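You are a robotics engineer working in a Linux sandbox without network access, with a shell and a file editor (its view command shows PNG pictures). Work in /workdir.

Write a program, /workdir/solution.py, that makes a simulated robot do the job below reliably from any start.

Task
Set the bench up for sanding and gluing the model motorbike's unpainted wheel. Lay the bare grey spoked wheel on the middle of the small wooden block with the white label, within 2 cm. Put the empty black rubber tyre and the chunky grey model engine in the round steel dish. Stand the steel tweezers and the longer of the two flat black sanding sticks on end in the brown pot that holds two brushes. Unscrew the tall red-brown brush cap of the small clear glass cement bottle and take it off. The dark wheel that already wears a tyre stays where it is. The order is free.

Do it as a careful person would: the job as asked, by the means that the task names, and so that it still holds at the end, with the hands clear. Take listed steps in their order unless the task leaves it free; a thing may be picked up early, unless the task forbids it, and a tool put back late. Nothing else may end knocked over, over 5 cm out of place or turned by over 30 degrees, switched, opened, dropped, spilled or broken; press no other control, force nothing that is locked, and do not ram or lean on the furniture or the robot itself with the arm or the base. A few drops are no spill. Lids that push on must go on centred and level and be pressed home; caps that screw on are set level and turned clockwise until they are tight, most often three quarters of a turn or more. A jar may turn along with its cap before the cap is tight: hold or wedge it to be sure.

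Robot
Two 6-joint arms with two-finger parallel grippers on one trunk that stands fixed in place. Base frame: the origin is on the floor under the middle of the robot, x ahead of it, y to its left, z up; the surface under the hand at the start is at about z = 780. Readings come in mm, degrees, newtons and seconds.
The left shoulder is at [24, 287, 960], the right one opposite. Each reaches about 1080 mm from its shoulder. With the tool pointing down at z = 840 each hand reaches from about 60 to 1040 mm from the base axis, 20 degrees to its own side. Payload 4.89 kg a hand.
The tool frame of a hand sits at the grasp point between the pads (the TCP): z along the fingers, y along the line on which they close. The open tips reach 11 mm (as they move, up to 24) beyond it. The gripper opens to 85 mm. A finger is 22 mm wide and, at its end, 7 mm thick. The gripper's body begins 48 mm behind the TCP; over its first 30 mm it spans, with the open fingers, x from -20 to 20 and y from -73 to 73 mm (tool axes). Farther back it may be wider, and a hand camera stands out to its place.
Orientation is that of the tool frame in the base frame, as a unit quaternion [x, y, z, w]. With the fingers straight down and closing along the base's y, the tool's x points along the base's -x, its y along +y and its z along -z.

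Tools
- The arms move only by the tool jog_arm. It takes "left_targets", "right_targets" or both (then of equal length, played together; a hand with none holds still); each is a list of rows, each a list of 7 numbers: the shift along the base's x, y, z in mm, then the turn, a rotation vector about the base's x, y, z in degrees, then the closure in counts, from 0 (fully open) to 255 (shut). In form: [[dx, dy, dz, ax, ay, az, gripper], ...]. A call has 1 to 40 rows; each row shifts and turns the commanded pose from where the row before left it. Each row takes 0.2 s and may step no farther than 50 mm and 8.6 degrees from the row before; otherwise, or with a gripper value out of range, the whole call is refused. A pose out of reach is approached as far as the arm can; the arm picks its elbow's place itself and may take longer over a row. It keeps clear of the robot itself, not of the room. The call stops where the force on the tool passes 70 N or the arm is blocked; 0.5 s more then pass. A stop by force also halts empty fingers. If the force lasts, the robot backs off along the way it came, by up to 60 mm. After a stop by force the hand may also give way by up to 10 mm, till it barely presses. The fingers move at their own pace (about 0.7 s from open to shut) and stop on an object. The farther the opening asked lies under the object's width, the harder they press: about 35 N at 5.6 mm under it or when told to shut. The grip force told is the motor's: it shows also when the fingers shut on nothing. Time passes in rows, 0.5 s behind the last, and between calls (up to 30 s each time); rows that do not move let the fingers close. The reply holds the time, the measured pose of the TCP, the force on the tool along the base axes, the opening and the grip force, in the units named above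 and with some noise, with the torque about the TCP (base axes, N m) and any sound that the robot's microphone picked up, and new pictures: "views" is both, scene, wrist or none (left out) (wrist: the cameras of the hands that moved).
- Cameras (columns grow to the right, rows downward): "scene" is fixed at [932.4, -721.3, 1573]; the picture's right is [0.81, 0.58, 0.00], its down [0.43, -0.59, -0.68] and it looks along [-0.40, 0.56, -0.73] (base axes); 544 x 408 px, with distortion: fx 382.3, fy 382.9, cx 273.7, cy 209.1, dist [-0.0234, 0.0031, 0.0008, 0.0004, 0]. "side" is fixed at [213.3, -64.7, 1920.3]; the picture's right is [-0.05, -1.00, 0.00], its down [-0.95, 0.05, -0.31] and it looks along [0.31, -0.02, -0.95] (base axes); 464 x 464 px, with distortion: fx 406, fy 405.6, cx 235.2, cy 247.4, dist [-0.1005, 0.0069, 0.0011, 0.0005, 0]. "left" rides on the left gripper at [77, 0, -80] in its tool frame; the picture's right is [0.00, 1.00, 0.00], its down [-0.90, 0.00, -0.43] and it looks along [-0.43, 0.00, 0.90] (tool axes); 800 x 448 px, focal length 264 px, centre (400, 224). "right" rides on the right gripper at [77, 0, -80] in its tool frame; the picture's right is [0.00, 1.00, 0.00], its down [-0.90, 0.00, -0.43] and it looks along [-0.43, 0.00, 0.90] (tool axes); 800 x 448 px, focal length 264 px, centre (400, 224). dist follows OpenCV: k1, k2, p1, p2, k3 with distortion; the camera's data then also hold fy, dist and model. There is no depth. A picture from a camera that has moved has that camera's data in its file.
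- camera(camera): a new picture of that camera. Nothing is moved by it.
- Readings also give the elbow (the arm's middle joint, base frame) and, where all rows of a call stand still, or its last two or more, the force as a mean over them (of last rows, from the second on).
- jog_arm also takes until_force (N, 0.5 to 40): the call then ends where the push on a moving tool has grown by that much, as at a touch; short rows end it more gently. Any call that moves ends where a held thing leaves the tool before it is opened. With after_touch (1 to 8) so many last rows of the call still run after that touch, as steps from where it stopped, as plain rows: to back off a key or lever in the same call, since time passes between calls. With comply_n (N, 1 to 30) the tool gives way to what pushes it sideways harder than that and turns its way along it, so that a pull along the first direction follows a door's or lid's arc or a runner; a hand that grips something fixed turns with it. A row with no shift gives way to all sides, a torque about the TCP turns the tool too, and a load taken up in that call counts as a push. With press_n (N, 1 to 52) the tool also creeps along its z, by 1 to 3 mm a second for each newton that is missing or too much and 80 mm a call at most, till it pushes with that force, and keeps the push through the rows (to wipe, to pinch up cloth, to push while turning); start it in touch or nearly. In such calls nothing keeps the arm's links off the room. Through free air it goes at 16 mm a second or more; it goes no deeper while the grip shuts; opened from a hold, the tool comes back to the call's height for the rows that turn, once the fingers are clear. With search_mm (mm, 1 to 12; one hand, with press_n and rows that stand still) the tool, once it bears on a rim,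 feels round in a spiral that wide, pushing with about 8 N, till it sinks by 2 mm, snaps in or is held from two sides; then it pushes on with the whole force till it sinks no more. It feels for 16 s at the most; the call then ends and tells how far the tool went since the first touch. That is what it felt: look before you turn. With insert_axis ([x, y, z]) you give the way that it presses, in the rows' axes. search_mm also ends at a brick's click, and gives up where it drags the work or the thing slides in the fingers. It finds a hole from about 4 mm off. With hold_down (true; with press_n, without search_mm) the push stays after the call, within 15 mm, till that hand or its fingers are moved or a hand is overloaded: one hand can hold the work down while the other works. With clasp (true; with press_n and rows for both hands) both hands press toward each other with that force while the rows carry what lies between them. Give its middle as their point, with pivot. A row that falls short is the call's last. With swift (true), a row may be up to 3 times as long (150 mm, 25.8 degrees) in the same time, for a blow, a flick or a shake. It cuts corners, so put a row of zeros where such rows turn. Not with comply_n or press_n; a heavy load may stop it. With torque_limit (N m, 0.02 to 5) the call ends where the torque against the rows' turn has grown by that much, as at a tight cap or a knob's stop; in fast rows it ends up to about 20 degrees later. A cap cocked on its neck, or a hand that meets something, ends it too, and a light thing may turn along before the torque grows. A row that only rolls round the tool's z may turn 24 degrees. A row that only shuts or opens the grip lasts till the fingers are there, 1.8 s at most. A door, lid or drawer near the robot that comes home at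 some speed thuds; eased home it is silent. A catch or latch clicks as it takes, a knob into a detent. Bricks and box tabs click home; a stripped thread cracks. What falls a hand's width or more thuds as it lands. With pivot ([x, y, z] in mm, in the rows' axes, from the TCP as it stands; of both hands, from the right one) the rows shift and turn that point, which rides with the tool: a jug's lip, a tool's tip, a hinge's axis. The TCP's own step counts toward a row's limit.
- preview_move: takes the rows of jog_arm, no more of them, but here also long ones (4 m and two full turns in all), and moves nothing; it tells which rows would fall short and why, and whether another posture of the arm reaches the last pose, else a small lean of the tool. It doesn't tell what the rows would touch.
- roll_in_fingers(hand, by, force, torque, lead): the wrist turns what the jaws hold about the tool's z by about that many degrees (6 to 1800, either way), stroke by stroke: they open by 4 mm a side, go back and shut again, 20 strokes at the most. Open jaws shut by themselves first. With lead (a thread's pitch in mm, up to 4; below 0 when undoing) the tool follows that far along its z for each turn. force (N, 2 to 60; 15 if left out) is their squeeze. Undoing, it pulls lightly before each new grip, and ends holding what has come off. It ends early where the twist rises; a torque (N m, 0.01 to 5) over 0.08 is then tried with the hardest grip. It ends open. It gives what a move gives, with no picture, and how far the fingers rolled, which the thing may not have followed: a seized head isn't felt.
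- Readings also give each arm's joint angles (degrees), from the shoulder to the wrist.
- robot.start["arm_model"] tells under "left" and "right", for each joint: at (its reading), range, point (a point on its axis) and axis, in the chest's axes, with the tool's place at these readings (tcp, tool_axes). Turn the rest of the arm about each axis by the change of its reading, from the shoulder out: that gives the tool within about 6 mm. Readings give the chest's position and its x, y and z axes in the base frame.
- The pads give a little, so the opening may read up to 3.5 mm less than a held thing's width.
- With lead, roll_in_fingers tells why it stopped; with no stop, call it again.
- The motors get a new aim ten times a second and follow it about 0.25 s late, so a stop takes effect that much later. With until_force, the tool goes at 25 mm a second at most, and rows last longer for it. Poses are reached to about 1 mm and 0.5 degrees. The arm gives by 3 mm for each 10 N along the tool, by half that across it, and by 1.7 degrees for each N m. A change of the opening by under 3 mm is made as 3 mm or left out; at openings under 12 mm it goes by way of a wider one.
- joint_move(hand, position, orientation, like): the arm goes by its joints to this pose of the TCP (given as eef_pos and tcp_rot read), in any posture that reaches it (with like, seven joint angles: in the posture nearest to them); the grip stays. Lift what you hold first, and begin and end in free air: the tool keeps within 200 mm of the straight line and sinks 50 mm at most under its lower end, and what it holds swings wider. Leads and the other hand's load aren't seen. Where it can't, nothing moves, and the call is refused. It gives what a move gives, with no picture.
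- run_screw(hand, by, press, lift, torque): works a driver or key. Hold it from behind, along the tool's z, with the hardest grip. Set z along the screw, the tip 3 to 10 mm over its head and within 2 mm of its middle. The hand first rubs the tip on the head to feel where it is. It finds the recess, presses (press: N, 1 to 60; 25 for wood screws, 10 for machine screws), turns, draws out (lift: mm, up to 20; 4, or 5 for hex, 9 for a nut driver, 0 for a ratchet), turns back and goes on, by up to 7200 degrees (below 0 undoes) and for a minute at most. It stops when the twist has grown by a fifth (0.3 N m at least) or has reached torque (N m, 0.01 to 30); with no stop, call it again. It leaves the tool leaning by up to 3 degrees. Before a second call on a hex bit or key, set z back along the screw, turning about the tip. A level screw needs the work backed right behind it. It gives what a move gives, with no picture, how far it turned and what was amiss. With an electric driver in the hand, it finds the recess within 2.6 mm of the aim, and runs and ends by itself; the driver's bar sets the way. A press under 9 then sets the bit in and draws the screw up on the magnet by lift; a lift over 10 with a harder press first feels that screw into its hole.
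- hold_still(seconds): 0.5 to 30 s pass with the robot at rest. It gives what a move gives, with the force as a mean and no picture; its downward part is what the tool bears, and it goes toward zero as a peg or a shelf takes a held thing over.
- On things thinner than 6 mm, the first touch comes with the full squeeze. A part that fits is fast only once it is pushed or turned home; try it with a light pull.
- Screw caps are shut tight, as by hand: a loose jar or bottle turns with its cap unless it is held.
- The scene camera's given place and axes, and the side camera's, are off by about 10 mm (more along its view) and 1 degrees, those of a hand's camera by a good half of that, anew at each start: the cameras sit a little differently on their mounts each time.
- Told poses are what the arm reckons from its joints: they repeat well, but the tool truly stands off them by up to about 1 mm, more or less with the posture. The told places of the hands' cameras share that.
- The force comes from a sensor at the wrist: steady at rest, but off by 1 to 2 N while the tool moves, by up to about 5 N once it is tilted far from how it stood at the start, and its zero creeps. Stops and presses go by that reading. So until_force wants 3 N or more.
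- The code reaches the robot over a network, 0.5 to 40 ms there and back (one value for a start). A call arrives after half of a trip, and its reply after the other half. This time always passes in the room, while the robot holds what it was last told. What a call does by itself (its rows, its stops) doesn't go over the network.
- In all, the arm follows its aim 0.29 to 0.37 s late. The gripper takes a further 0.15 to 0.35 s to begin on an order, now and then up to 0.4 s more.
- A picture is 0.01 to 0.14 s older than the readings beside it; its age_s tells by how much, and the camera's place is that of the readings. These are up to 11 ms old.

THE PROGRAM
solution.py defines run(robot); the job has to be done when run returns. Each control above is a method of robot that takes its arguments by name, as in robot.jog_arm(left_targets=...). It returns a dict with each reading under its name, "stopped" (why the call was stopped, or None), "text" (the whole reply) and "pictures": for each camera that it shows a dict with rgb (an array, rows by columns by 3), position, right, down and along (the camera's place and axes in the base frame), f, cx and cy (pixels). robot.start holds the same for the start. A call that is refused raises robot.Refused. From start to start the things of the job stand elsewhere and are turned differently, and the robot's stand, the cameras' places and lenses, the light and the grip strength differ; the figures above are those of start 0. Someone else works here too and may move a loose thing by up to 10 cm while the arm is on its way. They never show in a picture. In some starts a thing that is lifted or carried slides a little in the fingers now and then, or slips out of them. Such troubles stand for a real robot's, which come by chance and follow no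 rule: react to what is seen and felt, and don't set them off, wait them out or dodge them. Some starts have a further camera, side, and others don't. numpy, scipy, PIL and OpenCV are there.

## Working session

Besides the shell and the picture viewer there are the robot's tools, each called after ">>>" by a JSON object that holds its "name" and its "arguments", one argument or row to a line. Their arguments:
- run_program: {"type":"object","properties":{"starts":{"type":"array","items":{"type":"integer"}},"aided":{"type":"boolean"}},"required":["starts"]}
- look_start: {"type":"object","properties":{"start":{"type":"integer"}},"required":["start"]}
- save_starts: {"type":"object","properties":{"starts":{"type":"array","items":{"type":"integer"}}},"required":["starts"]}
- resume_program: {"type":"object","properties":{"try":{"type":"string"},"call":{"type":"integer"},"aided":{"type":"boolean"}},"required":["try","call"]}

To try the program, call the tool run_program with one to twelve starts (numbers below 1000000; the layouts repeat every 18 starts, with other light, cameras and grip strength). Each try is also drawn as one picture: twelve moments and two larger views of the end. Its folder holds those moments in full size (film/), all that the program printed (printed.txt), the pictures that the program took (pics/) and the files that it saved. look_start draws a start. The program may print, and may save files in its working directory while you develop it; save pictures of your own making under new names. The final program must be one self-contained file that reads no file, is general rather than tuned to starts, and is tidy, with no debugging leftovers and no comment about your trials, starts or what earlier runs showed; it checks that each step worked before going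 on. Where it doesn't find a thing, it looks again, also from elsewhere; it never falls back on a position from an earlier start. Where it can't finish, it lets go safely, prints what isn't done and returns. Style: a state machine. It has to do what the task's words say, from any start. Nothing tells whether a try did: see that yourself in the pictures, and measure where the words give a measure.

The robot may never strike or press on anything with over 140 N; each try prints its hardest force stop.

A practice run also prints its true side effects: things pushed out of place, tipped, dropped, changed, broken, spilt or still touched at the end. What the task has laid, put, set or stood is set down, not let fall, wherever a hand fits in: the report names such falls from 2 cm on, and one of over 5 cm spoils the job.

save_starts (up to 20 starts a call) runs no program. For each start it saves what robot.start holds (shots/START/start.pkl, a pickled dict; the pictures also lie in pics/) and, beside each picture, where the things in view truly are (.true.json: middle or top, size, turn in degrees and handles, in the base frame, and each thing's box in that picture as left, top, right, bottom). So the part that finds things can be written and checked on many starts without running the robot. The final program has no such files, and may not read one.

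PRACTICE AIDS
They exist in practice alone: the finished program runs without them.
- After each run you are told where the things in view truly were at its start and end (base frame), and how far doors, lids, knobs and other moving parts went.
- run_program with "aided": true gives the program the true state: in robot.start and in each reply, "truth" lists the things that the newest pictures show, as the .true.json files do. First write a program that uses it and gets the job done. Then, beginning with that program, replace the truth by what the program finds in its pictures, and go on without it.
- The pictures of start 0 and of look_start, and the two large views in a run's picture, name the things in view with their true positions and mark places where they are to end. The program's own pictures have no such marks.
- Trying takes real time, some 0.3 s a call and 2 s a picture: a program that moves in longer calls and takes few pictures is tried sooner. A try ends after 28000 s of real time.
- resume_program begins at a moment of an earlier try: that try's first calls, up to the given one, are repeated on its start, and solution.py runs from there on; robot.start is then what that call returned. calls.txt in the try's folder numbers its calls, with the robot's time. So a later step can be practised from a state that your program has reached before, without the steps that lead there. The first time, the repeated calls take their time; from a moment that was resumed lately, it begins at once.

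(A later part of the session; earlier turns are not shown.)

>>> {"name": "run_program", "arguments": {
  "starts": [3],
  "aided": true
}}

```text
start 3: the program crashed; ended at 111 s after 59 calls; force stops 0; side effects: engine tipped; cement tipped; cement was pushed out of place; picture: runs/007_start3/film.png
truly, at the start (base frame, mm): grey spoked wheel middle [780.0, 26.0, 791.0], turned -75.0 degrees; wooden display base middle [461.0, 285.0, 789.0], turned -155.0 degrees; black rubber tyre middle [787.0, 172.0, 790.0]; dish top [320.0, -42.0, 794.0], turned -100.0 degrees; grey model engine middle [797.0, 103.0, 796.0], turned -96.0 degrees; steel tweezers middle [686.0, 26.0, 788.0], turned -128.0 degrees; brush pot middle [490.0, -149.0, 822.0], turned 87.0 degrees; broad sanding stick middle [802.0, -250.0, 785.0], turned -154.0 degrees; glass cement bottle middle [829.0, -138.0, 806.0], turned -94.0 degrees; lamp head middle [740.0, 468.0, 1173.0], turned to 0.0 degrees (shut -25.0, open 45.0); white paint brush middle [502.0, -133.0, 848.0], turned 177.0 degrees; green paint brush middle [480.0, -132.0, 848.0], turned 178.0 degrees; narrow sprue middle [698.0, 257.0, 787.0], turned -90.0 degrees; timer dial middle [575.0, -335.0, 828.0], turned to 0.0 degrees (shut 0.0, open 355.0); left mouse button middle [653.0, -200.0, 810.0], turned to -0.0 degrees (shut 0.0, open 2.0); right mouse button middle [656.0, -235.0, 810.0], turned to -0.0 degrees (shut 0.0, open 2.0)
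truly, at the end (base frame, mm): grey spoked wheel middle [780.0, 26.0, 791.0], turned -75.0 degrees; wooden display base middle [461.0, 285.0, 789.0], turned -155.0 degrees; black rubber tyre middle [335.0, -45.0, 801.0]; dish top [322.0, -42.0, 794.0], turned -101.0 degrees; grey model engine middle [294.0, -43.0, 813.0], turned 91.0 degrees; steel tweezers middle [686.0, 26.0, 788.0], turned -128.0 degrees; brush pot middle [490.0, -149.0, 822.0], turned 87.0 degrees; broad sanding stick middle [802.0, -250.0, 785.0], turned -154.0 degrees; glass cement bottle middle [830.0, -182.0, 803.0], turned -171.0 degrees; brown brush cap middle [828.0, -169.0, 803.0], turned 4.0 degrees; nipper handle middle [759.0, -219.0, 787.0], turned to -0.0 degrees (shut 0.0, open 18.0); thick wire coil middle [843.0, -38.0, 784.0], turned -90.0 degrees; blue sprue nippers middle [759.0, -180.0, 787.0], turned -90.0 degrees; purple super glue bottle middle [912.0, -211.0, 793.0], turned -87.0 degrees; scroll wheel middle [662.0, -218.0, 802.0], turned to 0.0 degrees (shut 0.0, open 360.0); left mouse button middle [653.0, -200.0, 810.0], turned to -0.0 degrees (shut 0.0, open 2.0)
truly, parts that move: lamp head turns from -25 (shut) to 45 (open) degrees: 0 at the start, 0 to 0 on the way, 0 at the end; timer dial turns from 0 (shut) to 355 (open) degrees: 0 at the start, 0 to 0 on the way, 0 at the end; left mouse button turns from 0 (shut) to 2 (open) degrees: -0 at the start, -0 to -0 on the way, -0 at the end; right mouse button turns from 0 (shut) to 2 (open) degrees: -0 at the start, -0 to -0 on the way, -0 at the end; tweezer leg turns from 0 (shut) to 6 (open) degrees: -0 at the start, -0 to -0 on the way, -0 at the end; nipper handle turns from 0 (shut) to 18 (open) degrees: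 -0 at the start, -0 to -0 on the way, -0 at the end; scroll wheel turns from 0 (shut) to 360 (open) degrees: 0 at the start, 0 to 0 on the way, 0 at the end
stic strip'])
 [ 819.1 -143.7  845.3   30.    35. ] open 42.3 F [-0.9 -0.4  3.8] []
0 27.5 [-2.7 -0.5  3.5] [0.17 0.   0.1 ] None [-0.6  0.2  3.8] [-0.07 -0.01 -0.03] [ 0.3   0.17 -0.63] left 6.782049484187941
1 27.5 [-0.8 -2.   0.6] [ 0.07 -0.06  0.02] None [ 1.  -2.7  1.4] [-0.15 -0.04 -0.01] [ 0.26  0.14 -0.64] left 4.932595785607341
2 27.5 [-3.1 -0.6  1.6] [ 0.1  -0.04  0.05] None [ 2.  -1.9  3.1] [ 0.02  0.03 -0.04] [ 0.23  0.05 -0.64] left 3.8052921925235483
3 27.2 [-3.8 -1.4  3. ] [0.15 0.   0.09] None [-0.4 -2.4  4.2] [ 0.08  0.02 -0.04] [ 0.24  0.11 -0.58] left None
free [ 831.  -149.2  853.8  100.    35. ] open 27.2 F [ 2.2 -2.2 -2.6] [('glass cement bottle', [[830.0, -138.0, 813.0], -94.0, 1, [789.0, 837.0]])]
dict_keys(['grey spoked wheel', 'wooden display base', 'black rubber tyre', 'dish', 'grey model engine', 'steel tweezers', 'brush pot', 'broad sanding stick', 'glass cement bottle', 'brown brush cap', 'thick wire coil', 'blue sprue nippers', 'purple super glue bottle', 'nipper handle', 'white plastic strip', 'curved black tubing'])
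feel 54.46486591123698
up [ 831.5 -150.3  854.3   99.7   34.3] open 27.2 F [ 1.7 -2.3 -0.3] [('glass cement bottle', [[829.0, -138.0, 815.0], -94.0, 1, [791.0, 839.0]])]
 [ 832.6 -128.1  806.6   70.   -60. ] open 41.7 F [ 1.8  0.4 -0.1] []
{'glass cement bottle': {'name': 'glass cement bottle', 'centre': [829.0, -138.0, 815.0], 'size': [42.0, 42.0, 47.0], 'yaw': -94.0, 'tilt': 1, 'foot_top_z': [791.0, 839.0]}, 'brown brush cap': {'name': 'brown brush cap', 'centre': [829.0, -138.0, 828.0], 'size': [28.0, 28.0, 49.0], 'yaw': -178.0, 'tilt': 1, 'foot_top_z': [803.0, 853.0]}, 'purple super glue bottle': {'name': 'purple super glue bottle', 'centre': [912.0, -211.0, 793.0], 'size': [30.0, 21.0, 79.0], 'yaw': -87.0, 'tilt': 90, 'foot_top_z': [782.0, 804.0]}}
Traceback (most recent call last):
  File "solution.py", line 545, in run
    rig.move(R, [raised(R.pose, 30) + [-80, -60, 0, 0, 0]], 20)
    ~~~~~~~~^^^^^^^^^^^^^^^^^^^^^^^^^^^^^^^^^^^^^^^^^^^^^^^^^^^
  File "solution.py", line 439, in move
    raise Setback(f"the {arm.name} hand was stopped: {why}")
<run_path>.Setback: the right hand was stopped: stopped in row 7 (left hand): the held thing left the tool; the commanded pose is now the measured one
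```

```bash
cd /workdir && ls && wc -l src/*.py dev/*.py tools/*.py && cat src/00_head.py src/10_arm.py
```

```text
dev
pics
runs
shots
solution.py
src
start0
tools
view
   18 src/00_head.py
  137 src/10_arm.py
  162 src/20_view.py
  156 src/30_rig.py
   39 dev/base.py
   44 dev/collect.py
   20 dev/e1.py
   32 dev/e2.py
   67 dev/e3.py
   79 dev/e4.py
   18 dev/t_acc.py
   11 dev/t_arm.py
   14 dev/t_cal.py
   15 dev/t_cal2.py
   46 dev/t_cal3.py
   26 dev/t_cal4.py
   12 dev/t_plan.py
   33 dev/t_sweep.py
   62 dev/vis0.py
   30 tools/data.py
    8 tools/truth.py
 1029 total
"""Sets a model maker's bench up for sanding and gluing a wheel.

Lengths are in mm, angles in degrees, places in the robot's base frame.
A hand pose is (x, y, z, yaw, tilt), with the jaws always closing level. At yaw 0 and tilt 0 the
fingers point down and the camera is on the robot's side; a positive tilt leans the fingertips
away from the camera's side, towards the direction of yaw.
"""
import itertools
from dataclasses import dataclass, field

import cv2
import numpy as np
from scipy import ndimage
from scipy.optimize import least_squares, minimize
from scipy.spatial.transform import Rotation

BENCH = 780.0           # the wooden top
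MAT = BENCH + 3.0       # the cutting mat and the sheet on it


# ---------------------------------------------------------------------------- geometry and arms

CAMERA_IN_TOOL = np.array([77.0, 0.0, -80.0])
FULL_OPEN = 85.0


def heading(angle):
    """Level unit vectors in the given directions."""
    a = np.radians(angle)
    return np.stack([np.cos(a), np.sin(a), np.zeros_like(a)], -1)


def bearing(vector):
    return float(np.degrees(np.arctan2(vector[1], vector[0])))


def wrap(angle, period=360.0):
    return (angle + period / 2) % period - period / 2


def tool_axes(poses):
    """Rotation matrices (columns: the tool's x, y, z) of hand poses."""
    poses = np.asarray(poses, float)
    ahead, tilt = heading(poses[..., 3]), np.radians(poses[..., 4])[..., None]
    up = np.array([0.0, 0.0, 1.0])
    return np.stack([-ahead * np.cos(tilt) - up * np.sin(tilt), heading(poses[..., 3] + 90),
                     ahead * np.sin(tilt) - up * np.cos(tilt)], -1)


def pose_with(point, in_tool, yaw, tilt):
    """The hand pose that brings a point given in the tool frame to a place in the room."""
    axes = tool_axes([0, 0, 0, yaw, tilt])
    return np.array([*(np.asarray(point, float) - axes @ np.asarray(in_tool, float)), yaw, tilt])


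def raised(pose, by):
    return np.asarray(pose, float) + [0, 0, by, 0, 0]


def between(start, goal, step=45.0, turn=8.0):
    """Poses from start (left out) to goal, one for each row of a move."""
    change = np.asarray(goal, float) - start
    count = int(np.ceil(max(np.linalg.norm(change[:3]) / step, np.hypot(*change[3:]) / turn, 1)))
    return start + change * (np.arange(1, count + 1) / count)[:, None]


def tip_reach(opening):
    """How far the fingertips stand beyond the TCP; the linkage swings them out as they shut."""
    return 57.0 * np.sqrt(1 - (opening / 114.0 - 0.087) ** 2) - 32.5


def hand_balls(opening):
    """The hand as balls (x, y, z, radius) in the tool frame; the first four are the fingers."""
    half, tip = opening / 2, tip_reach(opening)
    pairs = [(half + 6, tip - 11, 13), (half + 6, tip - 28, 13), (half + 13, tip - 52, 22), (52, -72, 23), (15, -72, 27)]
    balls = [(0, side * y, z, r) for y, z, r in pairs for side in (-1, 1)]
    return np.array(balls + [(0, 0, -130, 42), (0, 0, -185, 42), (0, 0, -242, 58), (-41, 0, -97, 23), (82, 0, -98, 21)], float)


class Arm:
    """One arm: its closed-form kinematics, and the pose and opening it was last told."""

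    def __init__(self, name, start):
        self.name = name
        self.inward = 1.0 if name == "right" else -1.0
        model = start["arm_model"][name]
        point = np.array(model["point"]) + start["chest position"]
        hinge = np.array(model["axis"][1])
        self.limits = np.array(model["range"])
        self.base = point[0]
        self.upper = np.linalg.norm(np.cross(point[3] - point[1], hinge))
        self.fore = np.linalg.norm(np.cross(point[4] - point[3], hinge))
        self.offset = abs((point[5] - point[0]) @ hinge)
        self.link = np.linalg.norm(np.cross(point[6] - point[5], model["axis"][6]))
        self.hand = abs((np.array(model["tcp"]) + start["chest position"] - point[5]) @ model["axis"][6])
        self.opening = FULL_OPEN
        self.load = np.zeros((0, 4))        # what the hand holds, as balls in the tool frame
        self.pose = np.zeros(5)
        self.adopt(start)

    def measured(self, reply):
        """The pose that the readings tell, with the yaw unwrapped as the wrist's joint has it."""
        axes = Rotation.from_quat(reply[self.name + "_tcp_rot"]).as_matrix()
        joints = reply[self.name + "_joint angles"]
        near = self.inward * (joints[0] - joints[6])
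        yaw = near + wrap(bearing(axes[:, 1]) - 90 - near)
        tilt = np.degrees(np.arctan2(axes[:, 2] @ heading(yaw), -axes[2, 2]))
        return np.array([*reply[self.name + "_eef_pos"], yaw, tilt])

    def adopt(self, reply):
        """Takes the measured pose for the commanded one, as after a stop."""
        self.pose = self.measured(reply)
        self.axes = Rotation.from_quat(reply[self.name + "_tcp_rot"]).as_matrix()

    def posture(self, poses, opening=None):
        """For each pose: degrees to the nearest joint limit (negative out of reach) and the arm's balls."""
        poses = np.atleast_2d(poses)
        axes = tool_axes(poses)
        tool_x, tool_z = axes[:, :, 0], axes[:, :, 2]
        wrist = poses[:, :3] - self.hand * tool_z
        out = wrist[:, :2] - self.base[:2]
        radius = np.maximum(np.linalg.norm(out, axis=1), self.offset + 1e-6)
        pan = np.degrees(np.arctan2(out[:, 1], out[:, 0]) - self.inward * np.arcsin(self.offset / radius))
        ahead, across = heading(pan), heading(pan + 90)
        link = np.cross(tool_z, across)
        link /= np.linalg.norm(link, axis=1, keepdims=True)
        inward = self.inward * across
        fore_end = wrist - self.link * link - self.offset * inward
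        far, high = np.sum((fore_end - self.base) * ahead, 1), fore_end[:, 2] - self.base[2]
        cosine = (far ** 2 + high ** 2 - self.upper ** 2 - self.fore ** 2) / (2 * self.upper * self.fore)
        elbow = np.arccos(np.clip(cosine, -1, 1))
        shoulder = np.arctan2(far, high) - np.arctan2(self.fore * np.sin(elbow), self.upper + self.fore * np.cos(elbow))
        pitch = np.arctan2(-link[:, 2], np.sum(link * ahead, 1))
        roll = np.degrees(np.arctan2(np.sum(np.cross(link, tool_x) * tool_z, 1), -np.sum(link * tool_x, 1)))
        roll = poses[:, 3] - pan + wrap(roll - poses[:, 3] + pan)
        joints = np.column_stack([self.inward * pan, *np.degrees([shoulder, elbow, shoulder + elbow - pitch]), roll])
        limits = self.limits[[0, 1, 3, 4, 6]] + [[0, 0], [0, 0], [8, 0], [0, 0], [0, 0]]
        slack = np.minimum(joints - limits[:, 0], limits[:, 1] - joints).min(1)
        bend = np.degrees(np.arccos(np.abs(np.sum(tool_z * across, 1))))
        slack = np.min([slack, (radius - self.offset - 50) / 2, bend - 15], 0)

        elbow_at = self.base + self.upper * (ahead * np.sin(shoulder)[:, None] + [0, 0, 1] * np.cos(shoulder)[:, None])
        links = [(wrist - self.link * link, 48), (wrist - self.link * link / 2, 45), (fore_end + 65 * inward, 45),
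                 (fore_end - 8 * inward, 50), (elbow_at, 65), (elbow_at + 138 * inward, 70)]
        links += [(elbow_at + (fore_end - elbow_at) * k, 47) for k in np.linspace(0.17, 0.85, 5)]
        links += [(self.base + (elbow_at - self.base) * k + 138 * inward, 60) for k in np.linspace(0.15, 0.8, 5)]
        local = np.vstack([hand_balls(self.opening if opening is None else opening), self.load])
        hand = poses[:, None, :3] + np.einsum("nij,kj->nki", axes, local[:, :3])
        centres = np.concatenate([hand, np.stack([c for c, _ in links], 1)], 1)
        return slack, centres, np.r_[local[:, 3], [r for _, r in links]]

    def yaws(self, yaw, near):
        """The unwrapped values of a yaw that the wrist may reach at a place."""
        out = bearing(np.asarray(near)[:2] - self.base[:2])
        return [y for y in out + wrap(yaw - out) + np.array([-360, 0, 360]) if abs(y - out) < 230]
```

```bash
cd /workdir && cat src/20_view.py src/30_rig.py
```

```text
# ---------------------------------------------------------------------------- pictures

@dataclass
class Grid:
    """A level raster over the bench: rows run along x, columns along y."""
    x: float
    y: float
    rows: int
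    cols: int
    cell: float = 1.0

    @classmethod
    def around(cls, centre, half, cell=1.0):
        count = int(2 * half / cell) + 1
        return cls(centre[0] - half, centre[1] - half, count, count, cell)

    def place(self, row, col):
        return np.stack([self.x + np.asarray(row) * self.cell, self.y + np.asarray(col) * self.cell], -1)

    def points(self):
        return self.place(*np.mgrid[:self.rows, :self.cols])

    def sample(self, image, points):
        """Values of a raster at places on the bench."""
        points = np.asarray(points, float)
        index = [(points[..., 0] - self.x) / self.cell, (points[..., 1] - self.y) / self.cell]
        if image.ndim == 3:
            return np.stack([self.sample(image[..., k], points) for k in range(image.shape[2])], -1)
        return ndimage.map_coordinates(image, np.reshape(index, (2, -1)), order=1, mode="nearest").reshape(points.shape[:-1])


def finger_hulls(opening):
    """Corner points, in the tool frame, of the convex parts of the hand that its camera sees."""
    half, tip = opening / 2, tip_reach(opening)
    pad = [(11, half, tip), (11, half + 8, tip), (11, half + 13, tip - 12), (11, half, tip - 38), (11, half + 13, tip - 38)]
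    link = [(15, half - 3, tip - 38), (15, half + 14, tip - 38), (15, half + 32, tip - 45), (20, 66, -75),
            (20, 60, -92), (20, 4, -75), (20, half - 8, tip - 48)]
    palm = [(20, 0, -47), (20, 20, -47), (20, 40, -70), (20, 0, -90)]
    return [np.array([(a * x, side * y, z) for x, y, z in part for a in (-1, 1)]) for part in (pad, link, palm) for side in (-1, 1)]


class View:
    """A hand camera's picture, with the camera's pose and the pixels that the robot itself does not hide."""

    def __init__(self, picture, hand, hulls, balls, mount=None):
        self.hand, self.hulls, self.balls = hand, hulls, balls
        self.rgb = np.asarray(picture["rgb"], np.float32)
        self.focal = picture["f"]
        self.centre = np.array([picture["cx"], picture["cy"]]) - 0.5
        self.told_eye = np.array(picture["position"], float)
        self.told_axes = Rotation.from_matrix(np.array([picture[k] for k in ("right", "down", "along")]).T).as_matrix()
        self.remount(np.zeros(6) if mount is None else mount)
        self.mask_robot(margin=45 if mount is None else 13)

    def remount(self, mount):
        """Corrects the told pose by how the camera really sits: a rotation vector and a shift in its own axes."""
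        self.axes = self.told_axes @ Rotation.from_rotvec(mount[:3], degrees=True).as_matrix()
        self.eye = self.told_eye + self.told_axes @ mount[3:]

    def mask_robot(self, margin):
        height, width = self.rgb.shape[:2]
        rays = self.rays(np.stack(np.meshgrid(np.arange(2, width, 4), np.arange(2, height, 4)), -1))
        offset = self.balls[:, :3] - self.eye
        tangent = np.sqrt(np.maximum(np.sum(offset ** 2, 1) - self.balls[:, 3] ** 2, 1))
        hidden = cv2.resize((rays @ offset.T > tangent).any(-1).astype(np.uint8), (width, height), interpolation=cv2.INTER_NEAREST)
        for hull in self.hulls:
            corners = np.clip(self.project(hull), -5000, 5000).astype(np.int32)
            cv2.fillConvexPoly(hidden, cv2.convexHull(corners), 1)
        self.free = 1 - cv2.dilate(hidden, np.ones((margin, margin), np.uint8)).astype(np.float32)
        self.free[[0, 1, -2, -1]] = self.free[:, [0, 1, -2, -1]] = 0

    def project(self, points):
        local = (np.asarray(points, float) - self.eye) @ self.axes
        return local[..., :2] / np.maximum(local[..., 2:], 1.0) * self.focal + self.centre

    def rays(self, pixels):
        flat = (np.asarray(pixels, float) - self.centre) / self.focal
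        rays = np.concatenate([flat, np.ones_like(flat[..., :1])], -1) @ self.axes.T
        return rays / np.linalg.norm(rays, axis=-1, keepdims=True)

    def flatten(self, image, grid, z):
        """An image of this view as seen from straight above, true to scale for things at height z."""
        lens = np.array([[self.focal, 0, self.centre[0]], [0, self.focal, self.centre[1]], [0, 0, 1]])
        plane = np.array([[0, grid.cell, grid.x - self.eye[0]], [grid.cell, 0, grid.y - self.eye[1]], [0, 0, z - self.eye[2]]])
        return cv2.warpPerspective(image, lens @ self.axes.T @ plane, (grid.cols, grid.rows),
                                   flags=cv2.INTER_LINEAR | cv2.WARP_INVERSE_MAP)

    def weight(self, grid, z, widest=52.0):
        """How well this view sees each cell at height z: 1 from straight above, 0 if hidden or too slanted."""
        xs = grid.x + grid.cell * np.arange(grid.rows, dtype=np.float32)[:, None] - np.float32(self.eye[0])
        ys = grid.y + grid.cell * np.arange(grid.cols, dtype=np.float32)[None] - np.float32(self.eye[1])
        slant = (xs ** 2 + ys ** 2) / np.float32(((self.eye[2] - z) * np.tan(np.radians(widest))) ** 2)
        return np.maximum(1 - slant, 0) * (self.flatten(self.free, grid, z) > 0.99)


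def shared_spots(views):
    """Spots of the bench that two views share, as rows: the two views, the ray of each in its own axes, the height."""
    sift = cv2.SIFT_create(3000, contrastThreshold=0.015)
    spots = []
    for view in views:
        grid = Grid.around(view.eye[:2] + 100 * view.axes[:2, 2], 400)
        colour = view.flatten(view.rgb, grid, MAT)
        seen = cv2.erode((view.weight(grid, MAT) > 0).astype(np.uint8), np.ones((9, 9), np.uint8))
        keys, codes = sift.detectAndCompute(colour.mean(2).astype(np.uint8), seen)
        places = np.array([[*grid.place(k.pt[1], k.pt[0]), MAT] for k in keys]).reshape(-1, 3)
        red, _, blue = grid.sample(cv2.blur(colour, (9, 9)), places).T
        spots.append((places, view.rays(view.project(places)) @ view.axes, codes, np.where(red > 1.5 * blue, BENCH, MAT)))
    rows = []
    for (i, a), (j, b) in itertools.combinations(enumerate(spots), 2):
        if min(len(a[0]), len(b[0])) < 10:
            continue
        near = (np.linalg.norm(a[0][:, None, :2] - b[0][None, :, :2], axis=2) < 40).astype(np.uint8)
        matches = [m[0] for m in cv2.BFMatcher().knnMatch(a[2], b[2], 2, mask=near)
                   if len(m) == 2 and m[0].distance < 0.6 * m[1].distance]
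        if len(matches) > 8:
            rows += [[i, j, *a[1][m.queryIdx], *b[1][m.trainIdx], a[3][m.queryIdx]] for m in matches]
    return np.array(rows).reshape(-1, 9)


def adjust(views, mount, doubt):
    """Corrects the views' poses so that their rays to shared spots meet on the bench.

    All share one mount, within doubt of the given one; each may be off a little on its own as well.
    Returns the mount, or None if the views do not agree."""
    rows = shared_spots(views)
    if len(rows) < 40:
        return None
    first, second, level = rows[:, 0].astype(int), rows[:, 1].astype(int), rows[:, 8]
    told_axes, told_eyes = np.array([v.told_axes for v in views]), np.array([v.told_eye for v in views])

    def mounts(unknown):
        return mount + unknown[:6] * np.repeat(doubt, 3) + unknown[6:].reshape(-1, 6) * np.repeat([0.06, 0.5], 3)

    def misses(unknown):
        """Pixels by which the second view misses each spot: across and along the line of its unknown height."""
        each = mounts(unknown)
        axes = told_axes @ Rotation.from_rotvec(each[:, :3], degrees=True).as_matrix()
        eyes = told_eyes + np.einsum("nij,nj->ni", told_axes, each[:, 3:])
        ray = np.einsum("nij,nj->ni", axes[first], rows[:, 2:5])
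        pixels = []
        for z in (level, level + 1):
            spot = eyes[first] + ray * ((z - eyes[first, 2]) / ray[:, 2])[:, None]
            local = np.einsum("nji,nj->ni", axes[second], spot - eyes[second])
            pixels.append((local[:, :2] / local[:, 2:] - rows[:, 5:7] / rows[:, 7:8]) * views[0].focal)
        miss, drift = pixels[0], pixels[1] - pixels[0]
        rate = np.linalg.norm(drift, axis=1) + 1e-9
        return (miss[:, 0] * drift[:, 1] - miss[:, 1] * drift[:, 0]) / rate, np.sum(miss * drift, 1) / rate / (1 + 3 * rate)

    def costs(unknown, tolerance):
        miss = np.concatenate(misses(unknown)) / tolerance
        return np.concatenate([np.sign(miss) * np.sqrt(np.log1p(miss ** 2)), unknown])

    unknown = np.zeros(6 + 6 * len(views))
    for tolerance in (3.0, 0.5):
        unknown = least_squares(costs, unknown, args=(tolerance,), max_nfev=12).x
    if np.median(np.abs(misses(unknown)[0])) > 0.9:
        return None
    for view, each in zip(views, mounts(unknown)):
        view.remount(each)
    return mount + unknown[:6] * np.repeat(doubt, 3)


# ---------------------------------------------------------------------------- moving

# Room that the arms keep out of, as boxes (low corner, high corner).
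FIXTURES = np.array([
    [[900, -2000, 1190], [2000, 2000, 2000]],       # the shelf
    [[1120, -2000, 0], [2000, 2000, 2000]],         # the wall
    [[-200, -50, 0], [50, 50, 2000]],               # the robot's mast
    [[-200, -600, 0], [175, 600, 800]],             # the robot's mounting plate
], float)
LAMP_CORNER = np.array([690.0, 420.0, 1175.0])      # until it is seen, the lamp may hang anywhere beyond this
LAMP_RADIUS = 85.0
BENCH_GRID = Grid(120.0, -700.0, 201, 281, 5.0)


class Setback(Exception):
    """A step did not work; the state machine decides what follows."""


class Relief:
    """How high things stand on the bench, for keeping hands and loads clear of them."""

    def __init__(self, height):
        self.height, self.cache = height, {}

    def gap(self, centres, radii):
        """Height of each ball above the lowest place where it could rest."""
        gaps = np.empty(centres.shape[:-1])
        sizes = np.ceil(radii / 5) * 5
        for size in np.unique(sizes):
            if size not in self.cache:
                span = np.arange(-size, size + 1, BENCH_GRID.cell)
                depth = size ** 2 - span[:, None] ** 2 - span ** 2
                self.cache[size] = ndimage.grey_dilation(self.height, footprint=depth >= 0, structure=np.sqrt(np.abs(depth)))
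            part = centres[..., sizes == size, :]
            gaps[..., sizes == size] = part[..., 2] - BENCH_GRID.sample(self.cache[size], part) + size - radii[sizes == size]
        return gaps


class Rig:
    """The robot: checked routes, moves, readings and pictures."""

    def __init__(self, robot):
        self.robot, self.reply = robot, robot.start
        self.left, self.right = Arm("left", robot.start), Arm("right", robot.start)
        self.mounts = {}
        self.lamp = LAMP_CORNER
        self.relief = Relief(np.full((BENCH_GRID.rows, BENCH_GRID.cols), BENCH + 135))

    def other(self, arm):
        return self.left if arm is self.right else self.right

    def reading(self, arm, name):
        return np.array(self.reply[f"{arm.name}_{name}"], float)

    def margins(self, arm, poses, opening=None, reaching=False, other_pose=None):
        """For each pose, the least of its joint slack and its gaps to bench, room and other arm.

        With reaching, the fingers and their load may touch what is on the bench."""
        slack, centres, radii = arm.posture(poses, opening)
        floor = self.relief.gap(centres, radii)
        if reaching:
            count = len(hand_balls(0))
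            floor[:, :4] = floor[:, count:count + len(arm.load)] = np.inf
        outside = np.maximum(FIXTURES[:, 0] - centres[:, :, None], centres[:, :, None] - FIXTURES[:, 1])
        room = np.minimum(np.linalg.norm(np.maximum(outside, 0), axis=-1).min(-1),
                          np.linalg.norm(np.maximum(self.lamp - centres, 0), axis=-1) - LAMP_RADIUS) - radii
        own = np.linalg.norm(centres[:, :-10, None] - centres[:, None, -5:], axis=-1) - radii[:-10, None] - radii[-5:]
        other = self.other(arm)
        _, balls, sizes = other.posture(other.pose if other_pose is None else other_pose)
        apart = np.linalg.norm(centres[:, :, None] - balls[0], axis=-1) - radii[:, None] - sizes
        if reaching:
            apart[:, :4, :4] = np.inf
        return np.min([slack, floor.min(1), room.min(1) + 5, own[:, :len(hand_balls(0))].min((1, 2)), apart.min((1, 2))], 0)

    def route(self, arm, goal, start=None, margin=6.0):
        """The lowest clear way (up, across, down) to a pose, as a list of corner poses, or None."""
        start = arm.pose if start is None else start
        if self.margins(arm, goal)[0] < min(margin, 3):
            return None
        detours = [None] + [(x, y * arm.inward) for x, y in ((560, -150), (480, 50), (620, -350))]
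        for detour, level in itertools.product(detours, (0, 20, 45, 75, 110, 150, 200)):
            level += min(start[2], goal[2])
            corners = [raised(start, max(level - start[2], 0)), raised(goal, max(level - goal[2], 0)), np.array(goal, float)]
            if detour:
                middle = (corners[0] + corners[1]) / 2
                corners.insert(1, np.array([*detour, middle[2], middle[3], 0.0]))
            legs = [between(a, b, 20, 6) for a, b in zip([start] + corners, corners)]
            ends = self.margins(arm, np.array([start, goal])).min()
            if self.margins(arm, np.vstack(legs)).min() >= min(margin, ends - 1):
                return corners
        return None

    def follow(self, arm, poses, opening=None, **options):
        """Plays one row for each pose. Returns why the move stopped, or None."""
        arm.opening = arm.opening if opening is None else float(np.clip(opening, 0, FULL_OPEN))
        closure = int(round(255 * (1 - arm.opening / FULL_OPEN)))
        for first in range(0, len(poses), 40):
            rows, pose, axes = [], arm.pose, arm.axes
            for following in poses[first:first + 40]:
                turn = Rotation.from_matrix(tool_axes(following) @ axes.T).as_rotvec(degrees=True)
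                rows.append([*np.round([*(following[:3] - pose[:3]), *turn], 4).tolist(), closure])
                pose, axes = np.array(following, float), tool_axes(following)
            self.reply = self.robot.jog_arm(**{arm.name + "_targets": rows}, **options)
            arm.pose, arm.axes = pose, axes
            short = np.linalg.norm(self.reading(arm, "eef_pos") - pose[:3]) > 12
            if self.reply["stopped"] or short:
                arm.adopt(self.reply)
                return self.reply["stopped"] or "the arm fell short"
        return None

    def move(self, arm, corners, step=45.0, opening=None):
        """Moves through corner poses and insists on arriving."""
        corners = [arm.pose] + list(corners)
        poses = []
        for a, b in zip(corners, corners[1:]):
            if np.abs(b - a).max() > 0.01:
                poses += [*between(a, b, step), b]
        why = self.follow(arm, poses or [arm.pose], opening)
        if why:
            raise Setback(f"the {arm.name} hand was stopped: {why}")

    def travel(self, arm, goal, step=45.0, opening=None):
        corners = self.route(arm, goal)
        if corners is None:
            raise Setback(f"no clear way for the {arm.name} hand")
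        self.move(arm, corners, step, opening)

    def park(self, arm):
        """Takes a hand out to its own side, clear of the work."""
        goal = np.array([330.0, -690.0 * arm.inward, 1060.0, -20.0 * arm.inward, 0.0])
        if np.abs(arm.pose - goal).max() > 5:
            self.travel(arm, goal)

    def feel(self, arm, goal, force=4.0):
        """Creeps towards a pose until something resists. Returns the distance left, or None if nothing did."""
        why = self.follow(arm, [*between(arm.pose, goal, 4.0), goal], until_force=force)
        if why and "as was asked" not in why:
            raise Setback(f"the {arm.name} hand was stopped: {why}")
        return float(np.linalg.norm(arm.pose[:3] - goal[:3])) if why else None

    def grip(self, arm, opening):
        """Drives the fingers and returns the opening that they come to."""
        self.follow(arm, [arm.pose], opening)
        return float(self.reading(arm, "opening"))

    def look(self, arm):
        picture = self.robot.camera(camera=arm.name)["pictures"][arm.name]
        pose, opening = arm.measured(self.reply), float(self.reading(arm, "opening"))
        hulls = [pose[:3] + hull @ tool_axes(pose).T for hull in finger_hulls(opening)]
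        balls = []
        for each in (arm, self.other(arm)):
            _, centres, radii = each.posture(each.pose)
            balls.append(np.column_stack([centres[0], radii * 1.15]))
        return View(picture, arm.name, hulls, np.vstack([balls[0][len(hand_balls(0)):], balls[1]]), self.mounts.get(arm.name))
```

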